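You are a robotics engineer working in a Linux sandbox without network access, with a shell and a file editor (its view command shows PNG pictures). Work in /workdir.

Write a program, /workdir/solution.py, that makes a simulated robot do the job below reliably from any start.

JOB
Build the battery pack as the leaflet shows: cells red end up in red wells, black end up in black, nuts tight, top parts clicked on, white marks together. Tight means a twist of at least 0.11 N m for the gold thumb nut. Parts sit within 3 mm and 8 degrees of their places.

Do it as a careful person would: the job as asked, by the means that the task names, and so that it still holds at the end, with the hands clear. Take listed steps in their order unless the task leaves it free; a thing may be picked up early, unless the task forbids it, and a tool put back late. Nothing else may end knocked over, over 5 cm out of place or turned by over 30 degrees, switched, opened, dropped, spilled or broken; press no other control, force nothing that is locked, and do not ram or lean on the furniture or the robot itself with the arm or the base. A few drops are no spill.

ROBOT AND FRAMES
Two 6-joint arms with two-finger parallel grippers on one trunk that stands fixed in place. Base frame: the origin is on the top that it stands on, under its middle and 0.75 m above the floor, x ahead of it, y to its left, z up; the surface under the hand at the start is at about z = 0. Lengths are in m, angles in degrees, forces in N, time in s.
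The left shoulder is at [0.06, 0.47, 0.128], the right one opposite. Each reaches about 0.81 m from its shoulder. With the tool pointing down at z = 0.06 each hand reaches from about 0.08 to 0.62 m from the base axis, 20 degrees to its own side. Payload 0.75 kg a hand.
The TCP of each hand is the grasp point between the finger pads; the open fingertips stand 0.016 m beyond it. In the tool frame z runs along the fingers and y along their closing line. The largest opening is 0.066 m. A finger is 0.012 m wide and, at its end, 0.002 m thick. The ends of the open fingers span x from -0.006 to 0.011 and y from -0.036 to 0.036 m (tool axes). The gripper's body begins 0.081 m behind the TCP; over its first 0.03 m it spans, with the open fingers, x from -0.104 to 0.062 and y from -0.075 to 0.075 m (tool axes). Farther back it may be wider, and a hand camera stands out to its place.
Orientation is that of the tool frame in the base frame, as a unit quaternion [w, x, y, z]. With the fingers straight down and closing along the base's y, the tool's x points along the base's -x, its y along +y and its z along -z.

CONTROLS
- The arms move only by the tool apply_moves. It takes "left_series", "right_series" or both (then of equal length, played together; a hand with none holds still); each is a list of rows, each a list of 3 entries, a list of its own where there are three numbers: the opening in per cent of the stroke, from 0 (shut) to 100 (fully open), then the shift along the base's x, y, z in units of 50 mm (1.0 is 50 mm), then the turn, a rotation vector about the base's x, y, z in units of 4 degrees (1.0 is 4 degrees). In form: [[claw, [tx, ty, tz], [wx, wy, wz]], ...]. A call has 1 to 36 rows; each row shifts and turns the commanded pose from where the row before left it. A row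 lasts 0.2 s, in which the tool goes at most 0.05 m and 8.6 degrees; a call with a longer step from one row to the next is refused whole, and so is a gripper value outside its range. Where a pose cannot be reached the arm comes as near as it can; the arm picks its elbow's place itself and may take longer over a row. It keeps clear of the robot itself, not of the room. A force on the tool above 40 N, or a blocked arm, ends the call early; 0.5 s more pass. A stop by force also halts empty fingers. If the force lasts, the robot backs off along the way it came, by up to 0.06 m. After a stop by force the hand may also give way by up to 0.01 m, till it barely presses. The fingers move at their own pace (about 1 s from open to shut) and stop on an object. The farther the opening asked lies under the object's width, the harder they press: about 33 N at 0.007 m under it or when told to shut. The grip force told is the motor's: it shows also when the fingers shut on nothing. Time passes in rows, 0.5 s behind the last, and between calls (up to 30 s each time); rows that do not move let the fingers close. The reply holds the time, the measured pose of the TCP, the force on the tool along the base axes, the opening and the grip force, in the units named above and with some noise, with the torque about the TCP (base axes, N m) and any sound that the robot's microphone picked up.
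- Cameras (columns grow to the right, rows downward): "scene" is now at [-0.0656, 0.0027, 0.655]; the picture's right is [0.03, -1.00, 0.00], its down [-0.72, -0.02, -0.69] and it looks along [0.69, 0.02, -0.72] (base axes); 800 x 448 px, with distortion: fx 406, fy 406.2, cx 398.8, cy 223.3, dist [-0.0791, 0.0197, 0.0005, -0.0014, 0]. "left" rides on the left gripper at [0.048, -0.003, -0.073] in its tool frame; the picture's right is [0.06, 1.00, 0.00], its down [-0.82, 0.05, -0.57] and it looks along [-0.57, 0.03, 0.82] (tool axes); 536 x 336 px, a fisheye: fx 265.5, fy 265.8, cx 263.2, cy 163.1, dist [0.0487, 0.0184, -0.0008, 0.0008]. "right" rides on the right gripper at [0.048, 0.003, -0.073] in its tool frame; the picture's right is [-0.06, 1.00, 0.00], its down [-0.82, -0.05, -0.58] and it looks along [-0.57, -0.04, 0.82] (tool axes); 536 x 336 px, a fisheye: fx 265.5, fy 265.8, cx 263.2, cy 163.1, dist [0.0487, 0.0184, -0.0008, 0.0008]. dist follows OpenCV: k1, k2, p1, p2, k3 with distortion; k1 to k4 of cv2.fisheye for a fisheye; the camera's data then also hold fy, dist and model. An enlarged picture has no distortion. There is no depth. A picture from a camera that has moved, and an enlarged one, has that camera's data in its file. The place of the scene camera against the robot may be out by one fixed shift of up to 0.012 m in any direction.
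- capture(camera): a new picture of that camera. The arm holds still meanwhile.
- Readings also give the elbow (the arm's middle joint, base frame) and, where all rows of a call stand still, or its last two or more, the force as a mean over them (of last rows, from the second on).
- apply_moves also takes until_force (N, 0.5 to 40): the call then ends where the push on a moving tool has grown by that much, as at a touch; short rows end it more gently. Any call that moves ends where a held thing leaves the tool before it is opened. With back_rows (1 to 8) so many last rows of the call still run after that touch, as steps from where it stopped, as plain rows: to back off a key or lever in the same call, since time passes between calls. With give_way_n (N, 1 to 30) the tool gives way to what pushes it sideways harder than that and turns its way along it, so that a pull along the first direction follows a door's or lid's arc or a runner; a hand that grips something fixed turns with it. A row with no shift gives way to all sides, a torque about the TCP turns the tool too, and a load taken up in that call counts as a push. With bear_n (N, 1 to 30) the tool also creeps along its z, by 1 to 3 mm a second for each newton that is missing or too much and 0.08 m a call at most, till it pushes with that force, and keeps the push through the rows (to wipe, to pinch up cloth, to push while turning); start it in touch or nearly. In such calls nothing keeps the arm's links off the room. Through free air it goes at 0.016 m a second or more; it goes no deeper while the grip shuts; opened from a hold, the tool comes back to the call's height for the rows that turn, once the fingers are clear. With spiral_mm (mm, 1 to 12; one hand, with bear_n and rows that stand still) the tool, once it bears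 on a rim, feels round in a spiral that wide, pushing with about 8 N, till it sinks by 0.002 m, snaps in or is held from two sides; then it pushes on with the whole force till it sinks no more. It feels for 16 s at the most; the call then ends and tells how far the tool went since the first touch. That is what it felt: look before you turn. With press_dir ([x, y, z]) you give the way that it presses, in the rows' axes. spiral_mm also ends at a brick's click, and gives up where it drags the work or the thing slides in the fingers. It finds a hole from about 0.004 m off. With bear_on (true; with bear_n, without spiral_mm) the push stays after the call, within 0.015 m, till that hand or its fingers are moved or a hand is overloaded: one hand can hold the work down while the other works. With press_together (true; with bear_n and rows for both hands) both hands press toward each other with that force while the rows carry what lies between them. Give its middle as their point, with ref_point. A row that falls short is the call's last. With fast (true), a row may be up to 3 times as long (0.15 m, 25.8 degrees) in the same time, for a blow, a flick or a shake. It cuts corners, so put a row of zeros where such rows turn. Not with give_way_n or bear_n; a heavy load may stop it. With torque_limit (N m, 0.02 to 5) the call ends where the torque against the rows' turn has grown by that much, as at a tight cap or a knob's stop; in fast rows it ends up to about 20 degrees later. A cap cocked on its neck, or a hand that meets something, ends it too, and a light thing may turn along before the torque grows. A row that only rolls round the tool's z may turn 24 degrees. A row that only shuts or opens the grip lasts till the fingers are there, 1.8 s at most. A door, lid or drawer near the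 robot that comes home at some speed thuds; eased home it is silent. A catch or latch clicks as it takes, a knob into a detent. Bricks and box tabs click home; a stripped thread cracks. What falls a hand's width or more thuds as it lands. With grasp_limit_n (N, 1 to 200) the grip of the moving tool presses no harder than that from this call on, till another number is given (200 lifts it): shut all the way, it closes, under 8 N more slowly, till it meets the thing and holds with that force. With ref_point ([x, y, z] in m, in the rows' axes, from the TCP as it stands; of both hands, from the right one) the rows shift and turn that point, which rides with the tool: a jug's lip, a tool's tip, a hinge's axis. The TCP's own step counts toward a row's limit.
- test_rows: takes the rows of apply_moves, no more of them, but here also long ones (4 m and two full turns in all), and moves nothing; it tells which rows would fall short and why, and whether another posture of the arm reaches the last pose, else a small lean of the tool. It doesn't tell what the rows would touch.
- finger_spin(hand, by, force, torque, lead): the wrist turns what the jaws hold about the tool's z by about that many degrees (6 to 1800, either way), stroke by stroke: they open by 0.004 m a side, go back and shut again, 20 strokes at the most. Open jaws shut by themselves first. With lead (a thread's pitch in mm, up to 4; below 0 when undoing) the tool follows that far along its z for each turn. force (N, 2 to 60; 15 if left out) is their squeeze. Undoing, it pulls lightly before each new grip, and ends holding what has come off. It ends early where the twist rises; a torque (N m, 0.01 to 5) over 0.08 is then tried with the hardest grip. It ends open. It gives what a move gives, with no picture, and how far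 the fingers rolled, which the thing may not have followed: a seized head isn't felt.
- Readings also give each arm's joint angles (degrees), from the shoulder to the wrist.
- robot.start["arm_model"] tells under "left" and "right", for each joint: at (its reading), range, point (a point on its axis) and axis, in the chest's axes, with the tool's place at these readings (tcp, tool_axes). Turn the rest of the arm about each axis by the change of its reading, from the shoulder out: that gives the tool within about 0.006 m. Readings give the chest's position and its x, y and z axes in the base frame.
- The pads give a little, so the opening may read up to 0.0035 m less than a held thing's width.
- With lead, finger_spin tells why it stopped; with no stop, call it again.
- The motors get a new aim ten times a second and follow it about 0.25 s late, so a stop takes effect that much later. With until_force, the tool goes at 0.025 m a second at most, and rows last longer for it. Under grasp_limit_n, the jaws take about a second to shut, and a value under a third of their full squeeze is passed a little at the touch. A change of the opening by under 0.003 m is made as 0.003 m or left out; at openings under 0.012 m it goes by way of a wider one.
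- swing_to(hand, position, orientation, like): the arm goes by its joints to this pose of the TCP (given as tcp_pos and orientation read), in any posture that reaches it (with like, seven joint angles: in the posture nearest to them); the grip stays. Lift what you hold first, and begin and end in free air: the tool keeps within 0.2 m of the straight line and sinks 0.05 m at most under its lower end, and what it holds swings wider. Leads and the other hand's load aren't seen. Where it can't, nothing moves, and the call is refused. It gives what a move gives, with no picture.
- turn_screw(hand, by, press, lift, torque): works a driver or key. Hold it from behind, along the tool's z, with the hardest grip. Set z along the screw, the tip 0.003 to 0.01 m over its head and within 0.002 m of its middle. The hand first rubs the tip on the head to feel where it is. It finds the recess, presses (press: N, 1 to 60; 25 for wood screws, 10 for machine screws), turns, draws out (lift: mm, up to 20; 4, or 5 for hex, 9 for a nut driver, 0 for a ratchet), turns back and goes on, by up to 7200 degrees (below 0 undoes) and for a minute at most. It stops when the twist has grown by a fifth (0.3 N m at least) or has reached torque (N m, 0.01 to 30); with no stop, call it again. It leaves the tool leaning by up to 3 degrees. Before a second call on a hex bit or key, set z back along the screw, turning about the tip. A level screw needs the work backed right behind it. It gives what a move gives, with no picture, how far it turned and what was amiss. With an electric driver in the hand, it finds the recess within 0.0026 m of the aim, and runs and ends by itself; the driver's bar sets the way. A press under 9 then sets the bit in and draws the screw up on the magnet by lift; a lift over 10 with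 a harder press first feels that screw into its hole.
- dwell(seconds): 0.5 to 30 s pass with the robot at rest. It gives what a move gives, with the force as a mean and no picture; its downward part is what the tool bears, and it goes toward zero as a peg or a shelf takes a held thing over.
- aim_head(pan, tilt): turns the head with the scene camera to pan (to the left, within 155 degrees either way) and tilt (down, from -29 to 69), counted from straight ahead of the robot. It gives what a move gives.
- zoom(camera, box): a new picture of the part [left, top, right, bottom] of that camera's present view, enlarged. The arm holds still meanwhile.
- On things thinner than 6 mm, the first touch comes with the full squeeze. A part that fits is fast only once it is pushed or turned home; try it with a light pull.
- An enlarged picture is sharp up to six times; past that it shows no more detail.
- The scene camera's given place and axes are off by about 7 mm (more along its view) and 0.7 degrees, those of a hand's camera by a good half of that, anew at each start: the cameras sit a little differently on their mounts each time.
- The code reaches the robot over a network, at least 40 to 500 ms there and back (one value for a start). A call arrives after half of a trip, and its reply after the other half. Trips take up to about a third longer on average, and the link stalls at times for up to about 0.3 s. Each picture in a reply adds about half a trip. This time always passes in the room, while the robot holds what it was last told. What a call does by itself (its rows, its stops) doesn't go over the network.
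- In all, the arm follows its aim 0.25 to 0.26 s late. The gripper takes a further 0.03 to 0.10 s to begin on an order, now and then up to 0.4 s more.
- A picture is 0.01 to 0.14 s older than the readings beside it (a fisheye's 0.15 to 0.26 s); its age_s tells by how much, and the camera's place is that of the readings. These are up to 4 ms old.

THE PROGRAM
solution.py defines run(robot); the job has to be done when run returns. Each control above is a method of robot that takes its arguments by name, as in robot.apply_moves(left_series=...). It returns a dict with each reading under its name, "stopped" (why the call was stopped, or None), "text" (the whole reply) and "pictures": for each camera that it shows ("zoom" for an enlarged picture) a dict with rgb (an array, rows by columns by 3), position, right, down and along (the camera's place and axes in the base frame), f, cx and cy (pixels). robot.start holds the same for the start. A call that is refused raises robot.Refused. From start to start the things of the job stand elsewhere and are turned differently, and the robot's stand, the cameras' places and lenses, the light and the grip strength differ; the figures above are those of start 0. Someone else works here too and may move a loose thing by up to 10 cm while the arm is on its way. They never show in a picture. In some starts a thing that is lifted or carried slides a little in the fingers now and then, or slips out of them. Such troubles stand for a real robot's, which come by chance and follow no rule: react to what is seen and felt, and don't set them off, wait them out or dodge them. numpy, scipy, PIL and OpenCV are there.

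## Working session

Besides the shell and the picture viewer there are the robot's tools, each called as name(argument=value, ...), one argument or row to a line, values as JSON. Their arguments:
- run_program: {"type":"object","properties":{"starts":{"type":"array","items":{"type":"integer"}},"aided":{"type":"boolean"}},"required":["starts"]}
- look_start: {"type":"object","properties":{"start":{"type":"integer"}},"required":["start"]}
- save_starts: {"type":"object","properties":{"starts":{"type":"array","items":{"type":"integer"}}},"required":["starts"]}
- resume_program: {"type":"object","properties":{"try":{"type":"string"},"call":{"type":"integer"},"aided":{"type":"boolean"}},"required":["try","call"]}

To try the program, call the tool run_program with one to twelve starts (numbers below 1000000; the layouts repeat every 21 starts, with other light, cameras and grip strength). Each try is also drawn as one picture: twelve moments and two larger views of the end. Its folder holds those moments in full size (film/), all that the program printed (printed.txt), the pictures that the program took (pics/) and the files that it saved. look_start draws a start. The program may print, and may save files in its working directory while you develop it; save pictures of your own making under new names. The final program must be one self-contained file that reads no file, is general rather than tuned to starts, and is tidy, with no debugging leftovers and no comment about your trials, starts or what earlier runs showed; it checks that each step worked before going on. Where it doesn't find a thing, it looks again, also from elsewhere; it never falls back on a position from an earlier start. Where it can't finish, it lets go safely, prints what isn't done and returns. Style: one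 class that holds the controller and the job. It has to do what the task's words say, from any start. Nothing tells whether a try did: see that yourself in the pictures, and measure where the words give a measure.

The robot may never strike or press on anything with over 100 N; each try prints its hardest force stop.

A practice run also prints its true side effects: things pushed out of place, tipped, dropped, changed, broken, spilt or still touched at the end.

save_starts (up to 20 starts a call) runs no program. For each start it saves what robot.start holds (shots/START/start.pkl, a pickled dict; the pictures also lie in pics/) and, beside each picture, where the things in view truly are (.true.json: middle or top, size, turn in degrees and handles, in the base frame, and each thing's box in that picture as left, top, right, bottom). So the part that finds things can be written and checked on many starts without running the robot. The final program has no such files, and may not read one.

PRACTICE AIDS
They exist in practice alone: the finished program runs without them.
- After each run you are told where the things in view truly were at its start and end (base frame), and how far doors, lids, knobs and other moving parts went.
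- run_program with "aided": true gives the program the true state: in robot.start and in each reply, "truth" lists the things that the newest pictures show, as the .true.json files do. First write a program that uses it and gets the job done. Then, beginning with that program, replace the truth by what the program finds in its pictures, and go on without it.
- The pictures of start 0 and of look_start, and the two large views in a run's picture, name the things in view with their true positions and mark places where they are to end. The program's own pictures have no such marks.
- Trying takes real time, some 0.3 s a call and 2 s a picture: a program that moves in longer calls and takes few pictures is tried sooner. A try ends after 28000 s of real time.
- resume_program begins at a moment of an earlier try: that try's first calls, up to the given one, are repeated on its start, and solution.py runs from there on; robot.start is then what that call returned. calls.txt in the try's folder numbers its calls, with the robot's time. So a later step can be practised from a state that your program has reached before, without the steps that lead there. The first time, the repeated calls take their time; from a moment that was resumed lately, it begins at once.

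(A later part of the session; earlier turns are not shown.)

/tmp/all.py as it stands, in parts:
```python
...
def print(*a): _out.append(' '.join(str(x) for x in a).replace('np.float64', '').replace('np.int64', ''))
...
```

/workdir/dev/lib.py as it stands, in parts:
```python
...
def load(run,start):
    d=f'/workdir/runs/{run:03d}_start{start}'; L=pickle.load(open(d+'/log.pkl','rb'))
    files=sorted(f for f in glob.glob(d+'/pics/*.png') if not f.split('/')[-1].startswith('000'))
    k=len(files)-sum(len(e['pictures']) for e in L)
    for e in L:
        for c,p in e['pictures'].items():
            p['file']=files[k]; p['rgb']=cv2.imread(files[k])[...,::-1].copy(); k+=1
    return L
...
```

```bash
cd /workdir && grep -h SOUND runs/*/dev.txt runs/*/printed.txt | head -5; python3 - <<'E'
import pickle,glob
ks=set()
for f in glob.glob('runs/*/log.pkl'):
    try: L=pickle.load(open(f,'rb'))
    except Exception as e: continue
    for e in L:
        if isinstance(e,dict): ks|=set(e)
print(sorted(ks))
E
python3 - <<'E'
import json
print(json.dumps(json.load(open('/workdir/shots/0/pics/000_scene.true.json')))[:100]) if False else None
import glob
for f in glob.glob('/workdir/shots/[04]/pics/*scene*.true.json'):
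    t=json.load(open(f)); t=t if isinstance(t,list) else t.get('things',t)
    for x in t:
        if any(w in x['name'] for w in ('cover','fuse','cap','module','holder')): print({k:v for k,v in x.items() if k!='box'})
E
```

```text
['0.94 times; it has an f, cx and cy of its own', '0.97 times; it has an f, cx and cy of its own', '0.98 times; it has an f, cx and cy of its own', '1.03 times; it has an f, cx and cy of its own', '1.06 times; it has an f, cx and cy of its own', '1.07 times; it has an f, cx and cy of its own', '1.09 times; it has an f, cx and cy of its own', '1.14 times; it has an f, cx and cy of its own', '1.16 times; it has an f, cx and cy of its own', '1.17 times; it has an f, cx and cy of its own', '1.18 times; it has an f, cx and cy of its own', '1.19 times; it has an f, cx and cy of its own', '1.20 times; it has an f, cx and cy of its own', '1.21 times; it has an f, cx and cy of its own', '1.22 times; it has an f, cx and cy of its own', '1.23 times; it has an f, cx and cy of its own', '1.24 times; it has an f, cx and cy of its own', '1.26 times; it has an f, cx and cy of its own', '1.27 times; it has an f, cx and cy of its own', '1.28 times; it has an f, cx and cy of its own', '1.29 times; it has an f, cx and cy of its own', '1.30 times; it has an f, cx and cy of its own', '1.31 times; it has an f, cx and cy of its own', '1.32 times; it has an f, cx and cy of its own', '1.33 times; it has an f, cx and cy of its own', '1.34 times; it has an f, cx and cy of its own', '1.35 times; it has an f, cx and cy of its own', '1.37 times; it has an f, cx and cy of its own', '1.38 times; it has an f, cx and cy of its own', '1.39 times; it has an f, cx and cy of its own', '1.41 times; it has an f, cx and cy of its own', '1.42 times; it has an f, cx and cy of its own',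 '1.43 times; it has an f, cx and cy of its own', '1.44 times; it has an f, cx and cy of its own', '1.45 times; it has an f, cx and cy of its own', '1.46 times; it has an f, cx and cy of its own', '1.47 times; it has an f, cx and cy of its own', '1.48 times; it has an f, cx and cy of its own', '1.49 times; it has an f, cx and cy of its own', '1.50 times; it has an f, cx and cy of its own', '1.51 times; it has an f, cx and cy of its own', '1.52 times; it has an f, cx and cy of its own', '1.53 times; it has an f, cx and cy of its own', '1.54 times; it has an f, cx and cy of its own', '1.56 times; it has an f, cx and cy of its own', '1.57 times; it has an f, cx and cy of its own', '1.58 times; it has an f, cx and cy of its own', '1.59 times; it has an f, cx and cy of its own', '1.60 times; it has an f, cx and cy of its own', '1.62 times; it has an f, cx and cy of its own', '1.63 times; it has an f, cx and cy of its own', '1.65 times; it has an f, cx and cy of its own', '1.71 times; it has an f, cx and cy of its own', '1.73 times; it has an f, cx and cy of its own', '1.87 times; it has an f, cx and cy of its own', '2.16 times; it has an f, cx and cy of its own', '2.28 times; it has an f, cx and cy of its own', '2.29 times; it has an f, cx and cy of its own', '2.32 times; it has an f, cx and cy of its own', '2.34 times; it has an f, cx and cy of its own', '2.36 times; it has an f, cx and cy of its own', '2.37 times; it has an f, cx and cy of its own', '2.38 times; it has an f, cx and cy of its own', '2.39 times; it has an f, cx and cy of its own', '2.40 times; it has an f, cx and cy of its own', '2.41 times; it has an f, cx and cy of its own', '2.42 times; it has an f, cx and cy of its own', '2.43 times; it has an f, cx and cy of its own', '2.44 times; it has an f, cx and cy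 of its own', '2.45 times; it has an f, cx and cy of its own', '2.46 times; it has an f, cx and cy of its own', '2.47 times; it has an f, cx and cy of its own', '2.48 times; it has an f, cx and cy of its own', '2.49 times; it has an f, cx and cy of its own', '2.50 times; it has an f, cx and cy of its own', '2.51 times; it has an f, cx and cy of its own', '2.52 times; it has an f, cx and cy of its own', '2.53 times; it has an f, cx and cy of its own', '2.55 times; it has an f, cx and cy of its own', '2.57 times; it has an f, cx and cy of its own', '2.58 times; it has an f, cx and cy of its own', '2.59 times; it has an f, cx and cy of its own', '2.60 times; it has an f, cx and cy of its own', '2.62 times; it has an f, cx and cy of its own', '2.63 times; it has an f, cx and cy of its own', '2.64 times; it has an f, cx and cy of its own', '2.65 times; it has an f, cx and cy of its own', '2.66 times; it has an f, cx and cy of its own', '2.68 times; it has an f, cx and cy of its own', '2.69 times; it has an f, cx and cy of its own', '2.70 times; it has an f, cx and cy of its own', '2.71 times; it has an f, cx and cy of its own', '2.72 times; it has an f, cx and cy of its own', '2.73 times; it has an f, cx and cy of its own', '2.74 times; it has an f, cx and cy of its own', '2.75 times; it has an f, cx and cy of its own', '2.76 times; it has an f, cx and cy of its own', '2.77 times; it has an f, cx and cy of its own', '2.78 times; it has an f, cx and cy of its own', '2.79 times; it has an f, cx and cy of its own', '2.80 times; it has an f, cx and cy of its own', '2.82 times; it has an f, cx and cy of its own', '2.83 times; it has an f, cx and cy of its own', '2.84 times; it has an f, cx and cy of its own', '2.85 times; it has an f, cx and cy of its own', '2.90 times; it has an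 f, cx and cy of its own', '2.91 times; it has an f, cx and cy of its own', '2.92 times; it has an f, cx and cy of its own', '2.93 times; it has an f, cx and cy of its own', '2.94 times; it has an f, cx and cy of its own', '2.95 times; it has an f, cx and cy of its own', '2.98 times; it has an f, cx and cy of its own', '2.99 times; it has an f, cx and cy of its own', '3.00 times; it has an f, cx and cy of its own', '3.02 times; it has an f, cx and cy of its own', '3.04 times; it has an f, cx and cy of its own', '3.07 times; it has an f, cx and cy of its own', '3.09 times; it has an f, cx and cy of its own', '3.10 times; it has an f, cx and cy of its own', '3.12 times; it has an f, cx and cy of its own', '3.13 times; it has an f, cx and cy of its own', '3.16 times; it has an f, cx and cy of its own', '3.17 times; it has an f, cx and cy of its own', '3.18 times; it has an f, cx and cy of its own', '3.19 times; it has an f, cx and cy of its own', '3.21 times; it has an f, cx and cy of its own', '3.23 times; it has an f, cx and cy of its own', '3.28 times; it has an f, cx and cy of its own', '3.30 times; it has an f, cx and cy of its own', '3.32 times; it has an f, cx and cy of its own', '3.33 times; it has an f, cx and cy of its own', '3.34 times; it has an f, cx and cy of its own', '3.35 times; it has an f, cx and cy of its own', '3.36 times; it has an f, cx and cy of its own', '3.37 times; it has an f, cx and cy of its own', '3.38 times; it has an f, cx and cy of its own', '3.40 times; it has an f, cx and cy of its own', '3.42 times; it has an f, cx and cy of its own', '3.44 times; it has an f, cx and cy of its own', '3.45 times; it has an f, cx and cy of its own', '3.46 times; it has an f, cx and cy of its own', '3.47 times; it has an f, cx and cy of its own', '3.48 times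; it has an f, cx and cy of its own', '3.50 times; it has an f, cx and cy of its own', '3.53 times; it has an f, cx and cy of its own', '3.54 times; it has an f, cx and cy of its own', '3.57 times; it has an f, cx and cy of its own', '3.60 times; it has an f, cx and cy of its own', '3.69 times; it has an f, cx and cy of its own', '3.72 times; it has an f, cx and cy of its own', '3.77 times; it has an f, cx and cy of its own', '3.80 times; it has an f, cx and cy of its own', '3.81 times; it has an f, cx and cy of its own', '3.84 times; it has an f, cx and cy of its own', '3.85 times; it has an f, cx and cy of its own', '3.87 times; it has an f, cx and cy of its own', '3.92 times; it has an f, cx and cy of its own', '3.94 times; it has an f, cx and cy of its own', '3.96 times; it has an f, cx and cy of its own', '4.00 times; it has an f, cx and cy of its own', '4.02 times; it has an f, cx and cy of its own', '4.05 times; it has an f, cx and cy of its own', '4.06 times; it has an f, cx and cy of its own', '4.12 times; it has an f, cx and cy of its own', '4.13 times; it has an f, cx and cy of its own', '4.16 times; it has an f, cx and cy of its own', '4.24 times; it has an f, cx and cy of its own', '4.28 times; it has an f, cx and cy of its own', '4.29 times; it has an f, cx and cy of its own', '4.30 times; it has an f, cx and cy of its own', '4.32 times; it has an f, cx and cy of its own', '4.41 times; it has an f, cx and cy of its own', '4.46 times; it has an f, cx and cy of its own', '4.54 times; it has an f, cx and cy of its own', '4.58 times; it has an f, cx and cy of its own', '4.59 times; it has an f, cx and cy of its own', '4.62 times; it has an f, cx and cy of its own', '4.74 times; it has an f, cx and cy of its own', '4.77 times; it has an f, cx and cy of its own',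 '4.78 times; it has an f, cx and cy of its own', '4.82 times; it has an f, cx and cy of its own', '4.89 times; it has an f, cx and cy of its own', '4.90 times; it has an f, cx and cy of its own', '4.92 times; it has an f, cx and cy of its own', '4.94 times; it has an f, cx and cy of its own', '4.97 times; it has an f, cx and cy of its own', '5.00 times; it has an f, cx and cy of its own', '5.01 times; it has an f, cx and cy of its own', '5.02 times; it has an f, cx and cy of its own', '5.07 times; it has an f, cx and cy of its own', '5.08 times; it has an f, cx and cy of its own', '5.17 times; it has an f, cx and cy of its own', '5.23 times; it has an f, cx and cy of its own', '5.24 times; it has an f, cx and cy of its own', '5.25 times; it has an f, cx and cy of its own', '5.29 times; it has an f, cx and cy of its own', '5.31 times; it has an f, cx and cy of its own', '5.34 times; it has an f, cx and cy of its own', '5.36 times; it has an f, cx and cy of its own', '5.38 times; it has an f, cx and cy of its own', '5.39 times; it has an f, cx and cy of its own', '5.40 times; it has an f, cx and cy of its own', '5.41 times; it has an f, cx and cy of its own', '5.42 times; it has an f, cx and cy of its own', '5.43 times; it has an f, cx and cy of its own', '5.44 times; it has an f, cx and cy of its own', '5.45 times; it has an f, cx and cy of its own', '5.46 times; it has an f, cx and cy of its own', '5.47 times; it has an f, cx and cy of its own', '5.48 times; it has an f, cx and cy of its own', '5.49 times; it has an f, cx and cy of its own', '5.50 times; it has an f, cx and cy of its own', '5.51 times; it has an f, cx and cy of its own', '5.52 times; it has an f, cx and cy of its own', '5.53 times; it has an f, cx and cy of its own', '5.54 times; it has an f, cx and cy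 of its own', '5.55 times; it has an f, cx and cy of its own', '5.56 times; it has an f, cx and cy of its own', '5.57 times; it has an f, cx and cy of its own', '5.58 times; it has an f, cx and cy of its own', '5.59 times; it has an f, cx and cy of its own', '5.61 times; it has an f, cx and cy of its own', '5.63 times; it has an f, cx and cy of its own', '5.64 times; it has an f, cx and cy of its own', '5.67 times; it has an f, cx and cy of its own', '5.68 times; it has an f, cx and cy of its own', '5.69 times; it has an f, cx and cy of its own', 'args', 'chest axes', 'chest position', 'cmd', 'control', 'h', 'head pan, tilt', 'left hand out of reach, approached as far as the arm can', "left joints allow a turn about the tool's z of", 'left_elbow', 'left_gripper_force', 'left_joint angles', 'left_mean force', 'left_moment', 'left_opening', 'left_orientation', 'left_tcp_pos', 'left_wrist_force', 'pictures', 'post', 'pre', "right joints allow a turn about the tool's z of", 'right_elbow', 'right_gripper_force', 'right_joint angles', 'right_mean force', 'right_moment', 'right_opening', 'right_orientation', 'right_tcp_pos', 'right_wrist_force', 'sign', 'stopped', 'stopped in row 14 (left hand)', 'stopped in row 17 (left hand)', 'stopped in row 3 (left hand)', 'stopped in row 5 (left hand)', 'stopped in row 7 (right hand)', 't', 'tag', 'taken', 'text', 'the left tool went since the first touch', 'truth', 'who']
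{'name': 'pack cover', 'centre': [0.36, 0.28, 0.025], 'size': [0.184, 0.056, 0.015], 'yaw': 90.0, 'tilt': 0, 'foot_top_z': [0.017, 0.032]}
{'name': 'balance module', 'centre': [0.363, 0.063, 0.011], 'size': [0.04, 0.025, 0.012], 'yaw': 92.0, 'tilt': 0, 'foot_top_z': [0.005, 0.017]}
{'name': 'green plug-in fuse', 'centre': [0.522, 0.32, 0.01], 'size': [0.03, 0.01, 0.031], 'yaw': 157.0, 'tilt': 88, 'foot_top_z': [0.004, 0.016]}
{'name': 'yellow dust cap', 'centre': [0.519, 0.414, 0.013], 'size': [0.018, 0.018, 0.016], 'yaw': 89.0, 'tilt': 0, 'foot_top_z': [0.005, 0.021]}
{'name': 'pack cover', 'centre': [0.301, 0.305, 0.02], 'size': [0.184, 0.056, 0.015], 'yaw': -178.0, 'tilt': 8, 'foot_top_z': [0.0, 0.04]}
{'name': 'balance module', 'centre': [0.489, 0.168, 0.011], 'size': [0.04, 0.025, 0.012], 'yaw': 125.0, 'tilt': 0, 'foot_top_z': [0.005, 0.017]}
{'name': 'green plug-in fuse', 'centre': [0.358, 0.416, 0.01], 'size': [0.03, 0.01, 0.031], 'yaw': -49.0, 'tilt': 88, 'foot_top_z': [0.004, 0.016]}
{'name': 'yellow dust cap', 'centre': [0.495, 0.355, 0.013], 'size': [0.018, 0.018, 0.016], 'yaw': -31.0, 'tilt': 0, 'foot_top_z': [0.005, 0.021]}
```

```bash
cd /workdir && ls && wc -l src/*.py && cat mk.sh && cat src/10_geometry.py src/20_arm.py
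```

```text
dev
mk.sh
mont.py
pics
runs
shots
snap_0.txt
snap_1.txt
snap_10.txt
snap_2.txt
snap_3.txt
snap_4.txt
snap_5.txt
snap_6.txt
snap_7.txt
snap_8.txt
snap_9.txt
snap_a.txt
snap_b.txt
solution.py
src
start0
tr.py
v
  297 src/10_geometry.py
  145 src/20_arm.py
  122 src/25_parts.py
  266 src/30_vision.py
   91 src/35_search.py
  351 src/40_class.py
  248 src/45_handling.py
   93 src/50_job.py
 1613 total
#!/bin/bash
# mk.sh [extra dev files...]
cd /workdir; python3 - "$@" <<'P'
import sys,glob
t=''
for f in sorted(glob.glob('src/*.py')):
    s=open(f).read()
    t+=('\n\n' if t and s.startswith('# ---') else '')+s
for f in sys.argv[1:]: t+=open(f).read()
compile(t,'solution.py','exec'); open('solution.py','w').write(t); print(t.count('\n'),'lines')
P
"""Builds the six-cell battery pack with two arms, guided by models of the parts fitted to the pictures.

Lengths are in mm and angles in degrees; a pose is a 4 x 4 matrix.
"""
import itertools
from types import SimpleNamespace as Record

import cv2
import numpy as np
from scipy.linalg import block_diag
from scipy.spatial import ConvexHull
from scipy.spatial.transform import Rotation

norm, inverse = np.linalg.norm, np.linalg.inv
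X, Y, Z = np.eye(3)


# ---------------------------------------------------------------- geometry

def unit(v):
    return v / (norm(v, axis=-1, keepdims=True) + 1e-12)


def turn(vector):
    """The rotation matrix of a rotation vector in degrees."""
    return cv2.Rodrigues(np.radians(np.asarray(vector, float)))[0]


def turn_vector(R):
    return Rotation.from_matrix(R).as_rotvec(degrees=True)


def pose(p=(0, 0, 0), R=None):
    T = np.eye(4)
    T[:3, 3] = p
    if R is not None:
        T[:3, :3] = R
    return T


def place(T, points):
    """Points carried by a pose, or by each pose of a stack."""
    shift = T[..., None, :3, 3] if T.ndim > 2 else T[:3, 3]
    return np.asarray(points, float) @ np.swapaxes(T[..., :3, :3], -1, -2) + shift


def hinge(axis, degrees, at=(0, 0, 0)):
    """The poses at a point that are turned by one or many angles about axis 0, 1 or 2."""
    a = np.radians(degrees)
    T = np.tile(pose(at), np.shape(a) + (1, 1))
    i, j = (axis + 1) % 3, (axis + 2) % 3
    T[..., i, i] = T[..., j, j] = np.cos(a)
    T[..., j, i], T[..., i, j] = np.sin(a), -np.sin(a)
    return T


def shifted(T, by):
    return pose(by) @ T


def about(point, vector):
    """The motion that turns about a point."""
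    R = turn(vector)
    return pose(point - R @ point, R)


def angle(a, b):
    return np.degrees(np.arccos(np.clip(unit(a) @ unit(b), -1, 1)))


def wrap(degrees, period=360):
    return (degrees + period / 2) % period - period / 2


def heading(v):
    return np.degrees(np.arctan2(v[1], v[0]))


def turn_onto(a, b):
    """The rotation vector that takes direction a to direction b."""
    return unit(np.cross(a, b)) * angle(a, b)


def twist_between(A, B):
    """The shift and the rotation vector that take pose A to pose B."""
    return np.r_[B[:3, 3] - A[:3, 3], turn_vector(B[:3, :3] @ A[:3, :3].T)]


def twisted(T, twist):
    return pose(T[:3, 3] + twist[:3], turn(twist[3:]) @ T[:3, :3])


def between(A, B, share):
    return twisted(A, share * twist_between(A, B))


def apart(A, B):
    """The distance and the angle between two poses."""
    return norm(twist_between(A, B).reshape(2, 3), axis=1)


def tool(azimuth, lean):
    """A tool orientation whose fingers close level and lean from straight down toward an azimuth."""
    return turn(azimuth * Z) @ turn(-lean * Y) @ np.diag([-1.0, 1, -1])


def around(centre, half):
    """The corners of a box about a point."""
    return np.array(centre) + np.array(list(itertools.product((-1, 1), repeat=3))) * half


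def ramp(value, low, high):
    return np.clip((value - low) / (high - low), 0, 1)


# ---------------------------------------------------------------- solids

RED, ORANGE, GOLD, YELLOW, GREEN, TEAL, BLUE, WHITE, BLACK, GREY, STEEL, MAT, ANY = range(13)
BRIGHTNESS = np.array([1, 1, 1, 1, 1, 1, 1, 2.2, 0.25, 1, 1, 1, 1])


def box(colour, x, y, z, half_x, half_y):
    """A box about x, y that spans the pair of heights z."""
    return 'box', (x - half_x, y - half_y, z[0], x + half_x, y + half_y, z[1], colour)


def tube(colour, x, y, z, radius, bore=0):
    """An upright cylinder or tube about x, y that spans the pair of heights z."""
    return 'tube', (x, y, z[0], z[1], radius, bore, colour)


def hull(colour, corners):
    return 'hull', (np.array(corners, float), colour)


def frame(colour, x, y, z, half_x, half_y, wall):
    """The four walls of a rectangular socket."""
    return ([box(colour, x + s * (half_x - wall / 2), y, z, wall / 2, half_y) for s in (-1, 1)]
            + [box(colour, x, y + s * (half_y - wall / 2), z, half_x, wall / 2) for s in (-1, 1)])


def solid(*pieces):
    """A shape made of boxes, tubes and convex hulls, with points and tangents along its edges."""
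    shape = Record(boxes=np.array([p for k, p in pieces if k == 'box'], float).reshape(-1, 7),
                   tubes=np.array([p for k, p in pieces if k == 'tube'], float).reshape(-1, 7), hulls=[])
    lines, points, tangents = [], [], []
    for b in shape.boxes:
        corners = np.array(list(itertools.product(*zip(b[:3], b[3:6]))))
        lines += [corners[[i, i | bit]] for i in range(8) for bit in (1, 2, 4) if not i & bit]
    for corners, colour in (p for k, p in pieces if k == 'hull'):
        faces = ConvexHull(corners)
        shape.hulls.append((np.unique(faces.equations.round(6), axis=0), colour))
        lines += [corners[list(pair)] for pair in
                  sorted({pair for face in faces.simplices for pair in itertools.combinations(sorted(face), 2)})]
    for a, b in lines:
        n = int(np.clip(norm(b - a) / 2.37, 2, 40))
        points.append(a + np.outer((np.arange(n) + 0.7) / (n + 0.4), b - a))
        tangents.append(np.tile(unit(b - a), (n, 1)))
    a = np.linspace(0, 2 * np.pi, 32, endpoint=False)
    for x, y, low, high, radius, bore, _ in shape.tubes:
        for r, z in itertools.product((radius, bore) if bore else (radius,), (low, high)):
            points.append(np.c_[x + r * np.cos(a), y + r * np.sin(a), z + 0 * a])
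            tangents.append(np.c_[-np.sin(a), np.cos(a), 0 * a])
    shape.points, shape.tangents = np.vstack(points), np.vstack(tangents)
    shape.low, shape.high = shape.points.min(0), shape.points.max(0)
    shape.middle, shape.radius = (shape.low + shape.high) / 2, norm(shape.high - shape.low) / 2
    return shape


def thinned(points, spacing):
    return points[np.unique(points // spacing, axis=0, return_index=True)[1]]


def skin(shape, spacing):
    """Points spread over the surface of a shape made of boxes."""
    points = []
    for b in shape.boxes:
        lines = [np.linspace(low, high, int((high - low) / spacing) + 2) for low, high in zip(b[:3], b[3:6])]
        grid = np.stack(np.meshgrid(*lines), -1).reshape(-1, 3)
        points.append(grid[((grid == b[:3]) | (grid == b[3:6])).any(1)])
    return np.vstack(points)


def body(shape, T, **more):
    return Record(shape=shape, T=T, **more)


def middle(thing):
    return place(thing.T, thing.shape.middle)


def gaps(points, bodies, within=40):
    """How far each point lies from the nearest of the bodies, up to a limit."""
    flat = points.reshape(-1, 3)
    nearest = np.full(len(flat), float(within))
    low, high = flat.min(0), flat.max(0)
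    for thing in bodies:
        if norm(middle(thing) - np.clip(middle(thing), low, high)) < thing.shape.radius + within:
            local = place(inverse(thing.T), flat)
            near = np.flatnonzero(((local > thing.shape.low - within) & (local < thing.shape.high + within)).all(1))
            nearest[near] = np.minimum(nearest[near], distance_to(thing.shape, local[near]))
    return nearest.reshape(points.shape[:-1])


def outline(shape, eye):
    """The shape's edge points and tangents, with the flanks of its cylinders as seen from the eye."""
    points, tangents = [shape.points], [shape.tangents]
    share = np.linspace(0.08, 0.92, 12)
    for x, y, low, high, radius, _, _ in shape.tubes:
        distance = np.hypot(eye[0] - x, eye[1] - y)
        if distance > radius and high - low > 2:
            for side in (-1, 1):
                a = np.arctan2(eye[1] - y, eye[0] - x) + side * np.arccos(radius / distance)
                foot = [x + 1.002 * radius * np.cos(a), y + 1.002 * radius * np.sin(a), low]
                points.append(foot + np.outer(share * (high - low), Z))
                tangents.append(np.tile(Z, (len(share), 1)))
    return np.vstack(points), np.vstack(tangents)


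def distance_to(shape, points):
    """How far points in the shape's frame lie outside it."""
    nearest = np.full(len(points), np.inf)
    for b in shape.boxes:
        beyond = np.maximum(b[:3] - points, points - b[3:6])
        nearest = np.minimum(nearest, norm(np.maximum(beyond, 0), axis=1) + np.minimum(beyond.max(1), 0))
    for x, y, low, high, radius, bore, _ in shape.tubes:
        out = np.hypot(points[:, 0] - x, points[:, 1] - y)
        side = np.maximum(out - radius, bore - out) if bore else out - radius
        end = np.maximum(low - points[:, 2], points[:, 2] - high)
        outside = np.hypot(np.maximum(side, 0), np.maximum(end, 0))
        nearest = np.minimum(nearest, outside + np.minimum(np.maximum(side, end), 0))
    for planes, _ in shape.hulls:
        nearest = np.minimum(nearest, (points @ planes[:, :3].T + planes[:, 3]).max(1))
    return nearest


def cast_shape(shape, eye, rays):
    """Depth, colour and normal where rays from the eye first meet the shape, all in its own frame."""
    rays = np.where(np.abs(rays) < 1e-9, 1e-9, rays)
    depth, colour, normal = np.full(len(rays), np.inf), np.full(len(rays), ANY), np.zeros(rays.shape)
    rows = np.arange(len(rays))

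    def take(t, colours, normals_of):
        k = t.argmin(1)
        hit = t[rows, k] < depth
        depth[hit], colour[hit] = t[rows, k][hit], colours[k[hit]]
        normal[hit] = normals_of(rows[hit], k[hit])

    if len(shape.boxes):
        a, b = ((shape.boxes[:, i:i + 3] - eye) / rays[:, None] for i in (0, 3))
        enter, leave = np.minimum(a, b), np.maximum(a, b).min(2)
        first = enter.max(2)
        take(np.where((first < leave) & (first > 0), first, np.inf), shape.boxes[:, 6],
             lambda i, k: -np.sign(rays[i]) * np.eye(3)[enter[i, k].argmax(1)])
    if len(shape.tubes):
        t = shape.tubes
        off = eye[:2] - t[:, :2]
        flat = (rays[:, :2] ** 2).sum(1)[:, None]
        nearest = -(rays[:, :2] @ off.T) / flat
        miss = (off ** 2).sum(1) - nearest ** 2 * flat
        outer, inner = (np.sqrt(np.maximum(t[:, i] ** 2 - miss, 0) / flat) for i in (4, 5))
        a, b = ((t[:, i] - eye[2]) / rays[:, 2:] for i in (2, 3))
        cap = np.minimum(a, b)
        first, leave = np.maximum(cap, nearest - outer), np.minimum(np.maximum(a, b), nearest + outer)
        in_bore = np.abs(first - nearest) < inner
        first = np.where(in_bore, nearest + inner, first)

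        def tube_normals(i, k):
            wall = unit(off[k] + first[i, k, None] * rays[i, :2]) * np.where(in_bore[i, k], -1, 1)[:, None]
            return np.where((first[i, k] == cap[i, k])[:, None], -np.sign(rays[i]) * Z, np.c_[wall, 0 * i])

        take(np.where((first < leave) & (first > 0), first, np.inf), t[:, 6], tube_normals)
    for planes, paint in shape.hulls:
        slope = rays @ planes[:, :3].T
        cross = -(planes[:, :3] @ eye + planes[:, 3]) / np.where(slope == 0, 1e-12, slope)
        enter = np.where(slope < 0, cross, -np.inf)
        first, leave = enter.max(1), np.where(slope < 0, np.inf, cross).min(1)
        take(np.where((first < leave) & (first > 0), first, np.inf)[:, None], np.array([paint]),
             lambda i, k: planes[enter[i].argmax(1), :3])
    return depth, colour, normal


def cast(bodies, eye, rays):
    """Depth, colour, normal and index of the body that each unit ray from the eye meets first."""
    depth, colour = np.full(len(rays), np.inf), np.full(len(rays), ANY)
    normal, which = np.zeros(rays.shape), np.full(len(rays), -1)
    for index, thing in enumerate(bodies):
        to_middle = middle(thing) - eye
        near = np.flatnonzero(to_middle @ to_middle - (rays @ to_middle) ** 2 < thing.shape.radius ** 2)
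        if len(near):
            d, c, n = cast_shape(thing.shape, place(inverse(thing.T), eye), rays[near] @ thing.T[:3, :3])
            front = d < depth[near]
            i = near[front]
            depth[i], colour[i], normal[i], which[i] = d[front], c[front], n[front] @ thing.T[:3, :3].T, index
    return depth, colour, normal, which


# ---------------------------------------------------------------- the arms

UPPER_ARM, FOREARM, HAND = np.array([59.55, 0, 300]), 300, 200
JOINT_LOW = np.array([-170, -100, 17, -150, 8, -168])
JOINT_HIGH = np.array([170, 66, 165, 150, 120, 168])
JOINT_AXES = (2, 1, 1, 2, 1, 2)
FRICTION = np.array([0.12, 0.55, 0.25, 0.08, 0.1, 0.1])
STIFFNESS = np.radians([43, 265, 227, 78, 37, 10.4]) * 1000
LINK_WEIGHTS = np.array([[0, 0, 0], [1, 0.3, 0.4], [0, 0.7, 0], [0, 0, 0.4], [0, 0, 0.2], [0, 0, 0]])
PASSING_ERROR = np.repeat([0.8, 0.2], 3)
ERROR_SPREAD = np.r_[0.8, 0.8, 0.8, 2.5, 2.5, 2.5,    # joint offsets
                     10, 10, 2,                       # place of the shoulder
                     [0.4] * 6,                       # sag that the motors do not sense
                     1, 1,                            # lengths of the upper arm and the forearm
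                     [0.7] * 3, [0.4] * 3,            # place of the fingers on the wrist
                     PASSING_ERROR]                   # what holds only near the present pose
FULL_OPENING = 66
TIP = np.array([3.0, 0, 16])
BLOCKED = 1000.0


def joint_frames(shoulder, q):
    """The frames of the six joints and of the tool, for one or many sets of joint angles."""
    frames = [hinge(2, q[..., 0], shoulder)]
    for k, (axis, at) in enumerate([(1, 0 * Z), (1, UPPER_ARM), (2, FOREARM * Z), (1, 0 * Z), (2, 0 * Z)], 1):
        frames.append(frames[-1] @ hinge(axis, q[..., k], at))
    return frames + [frames[-1] @ pose(HAND * Z)]


def tool_pose(shoulder, q):
    return joint_frames(shoulder, q)[-1]


def joint_angles(shoulder, T):
    """The joint angles for one or many tool poses; a pose too far off gives an elbow angle out of range."""
    wrist = T[..., :3, 3] - HAND * T[..., :3, 2] - shoulder
    upper, kink = norm(UPPER_ARM), np.arctan2(UPPER_ARM[0], UPPER_ARM[2])
    bend = np.arccos(np.clip(((wrist ** 2).sum(-1) - upper ** 2 - FOREARM ** 2) / (2 * upper * FOREARM), -1, 1))
    waist = np.arctan2(wrist[..., 1], wrist[..., 0])
    lift = (np.arctan2(norm(wrist[..., :2], axis=-1), wrist[..., 2]) - kink
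            - np.arctan2(FOREARM * np.sin(bend), upper + FOREARM * np.cos(bend)))
    forearm = hinge(2, np.degrees(waist)) @ hinge(1, np.degrees(lift + bend + kink))
    M = np.swapaxes(forearm, -1, -2) @ T
    return np.degrees(np.stack([waist, lift, bend + kink, np.arctan2(M[..., 1, 2], M[..., 0, 2]),
                                np.arccos(np.clip(M[..., 2, 2], -1, 1)), np.arctan2(M[..., 2, 1], -M[..., 2, 0])], -1))


def joint_room(q):
    return np.minimum(q - JOINT_LOW, JOINT_HIGH - q).min(-1)


def jacobian(shoulder, q, point=None):
    """The shift of a point (the TCP if none is given) and the turn of the tool for one degree of each joint."""
    *frames, T = joint_frames(shoulder, q)
    axes = np.array([F[:3, axis] for F, axis in zip(frames, JOINT_AXES)])
    levers = (T[:3, 3] if point is None else point) - np.array([F[:3, 3] for F in frames])
    return np.vstack([np.radians(np.cross(axes, levers)).T, axes.T])


def sag(q):
    """How far each joint hangs behind its command under the weight of the arm."""
    frames = joint_frames(0 * Z, q)
    axes = np.array([F[:3, axis] for F, axis in zip(frames, JOINT_AXES)])
    links = np.array([frames[1][:3, :3] @ unit(UPPER_ARM), frames[2][:3, 2], frames[6][:3, 2]])
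    return (LINK_WEIGHTS * (axes @ np.cross(links, Z).T)).sum(1)


def error_map(arm, read):
    """How the true pose of a hand moves with each of the arm's unknown errors (see ERROR_SPREAD)."""
    q = read + arm.errors[:6]
    frames, J = joint_frames(arm.shoulder, q), jacobian(arm.shoulder, q)
    stretch = np.vstack([np.c_[frames[1][:3, 2], frames[2][:3, 2]], np.zeros((3, 2))])
    R = frames[-1][:3, :3]
    return np.hstack([J, np.eye(6)[:, :3], J * sag(q), stretch, block_diag(R, R), np.eye(6)])


def true_pose(arm, read):
    """Where a hand truly is at these joint readings, by what is known of the arm's errors."""
    return twisted(tool_pose(arm.shoulder, read + arm.errors[:6]), error_map(arm, read)[:, 6:] @ arm.errors[6:])


def reading_for(arm, T):
    """The joint readings at which a hand truly is at a pose."""
    wanted = joint_angles(arm.base, T)
    read = wanted - arm.errors[:6]
    for _ in range(2):
        read = read + wrap(wanted - joint_angles(arm.base, true_pose(arm, read)))
    return read


def finger(side, sections):
    return hull(BLACK, [(x, side * y, z) for z, xs, ys in sections for x in xs for y in ys])


FINGER_SECTIONS = [(16, (-2, 8), (0, 1.6)), (-30, (-19.2, 16.9), (4.8, 22.3)), (-80, (-28, 28), (8, 32))]
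FINGERTIPS = [solid(finger(side, FINGER_SECTIONS[:2])) for side in (1, -1)]
FINGER_ROOTS = [solid(finger(side, FINGER_SECTIONS[1:])) for side in (1, -1)]
PALM = solid(box(BLACK, 4, 0, (-110, -81), 30, 75), box(BLACK, 50, 0, (-95, -66), 14, 14),
             box(BLACK, -5, 0, (-150, -110), 32, 27), box(BLACK, -72, 0, (-156, -100), 34, 24))
PALM_CORNERS = PALM.points[ConvexHull(PALM.points).vertices]
LINKS = [(1, solid(box(BLACK, 0, 0, (60, 300), 20, 20), box(BLACK, 30, 0, (275, 325), 52, 46))),
         (2, solid(box(BLACK, 0, 0, (-20, 70), 22, 54), box(BLACK, 0, 0, (70, 200), 20, 26))),
         (3, solid(box(BLACK, 0, 0, (-110, 15), 24, 32))),
         (4, solid(box(BLACK, 0, 0, (-15, 60), 24, 38)))]

for piece, least, ample in ([(tip, 0.4, 3) for tip in FINGERTIPS] + [(root, 1.5, 10) for root in FINGER_ROOTS]
                            + [(PALM, 4, 20)] + [(link, 6, 35) for _, link in LINKS]):
    piece.least, piece.ample, piece.probes = least, ample, thinned(piece.points, ample / 2 + 1)


def arm_bodies(base, T, opening):
    """The two fingertips, the roots of the fingers, the palm and the links of an arm whose hand is at T."""
    frames = joint_frames(base, joint_angles(base, T))
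    jaws = [T @ pose(side * opening / 2 * Y) for side in (1, -1, 1, -1)]
    return ([body(shape, jaw) for shape, jaw in zip(FINGERTIPS + FINGER_ROOTS, jaws)] + [body(PALM, T)]
            + [body(shape, frames[k]) for k, shape in LINKS])


def crowding(movers, obstacles):
    """A cost that grows as moving bodies come near the obstacles, and is BLOCKED where they come too near."""
    cost = 0
    for mover in movers:
        shape, centre = mover.shape, middle(mover)
        near = [thing for thing, distance in zip(obstacles.bodies, norm(obstacles.middles - centre, axis=1) - obstacles.radii)
                if distance < shape.radius + shape.ample]
        gap = min(gaps(place(mover.T, shape.probes), near, shape.ample).min(),
                  gaps(obstacles.points, [mover], shape.ample).min())
        cost += BLOCKED if gap < shape.least else 4 * ((shape.ample - gap) / (shape.ample - shape.least)) ** 2
    return cost


def obstacle_set(bodies):
    return Record(bodies=bodies, middles=np.array([middle(thing) for thing in bodies]),
                  radii=np.array([thing.shape.radius for thing in bodies]),
                  points=thinned(np.vstack([place(thing.T, thing.shape.points) for thing in bodies]), 4))


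def posture_cost(arm, T):
    """How ill each of many hand poses suits an arm; BLOCKED where it is out of reach or below the bench."""
    q = joint_angles(arm.base, T) - arm.errors[:6]
    room = np.minimum(joint_room(q), 0.8 * (q[..., 2] - 34))
    lowest = place(T, PALM_CORNERS)[..., 2].min(-1)
    cost = (3 * ramp(room, 25, 3) ** 2 + 0.4 * (1 + T[..., 2, 2]) / 0.3 + 0.3 * (q[..., 5] / 150) ** 2
            + 0.3 * (q[..., 3] / 90) ** 2 + 4 * ramp(lowest, 30, 9) ** 2)
    return np.where((room > 3) & (lowest > 9) & (np.abs(q[..., 0]) < 100), cost, BLOCKED)
```

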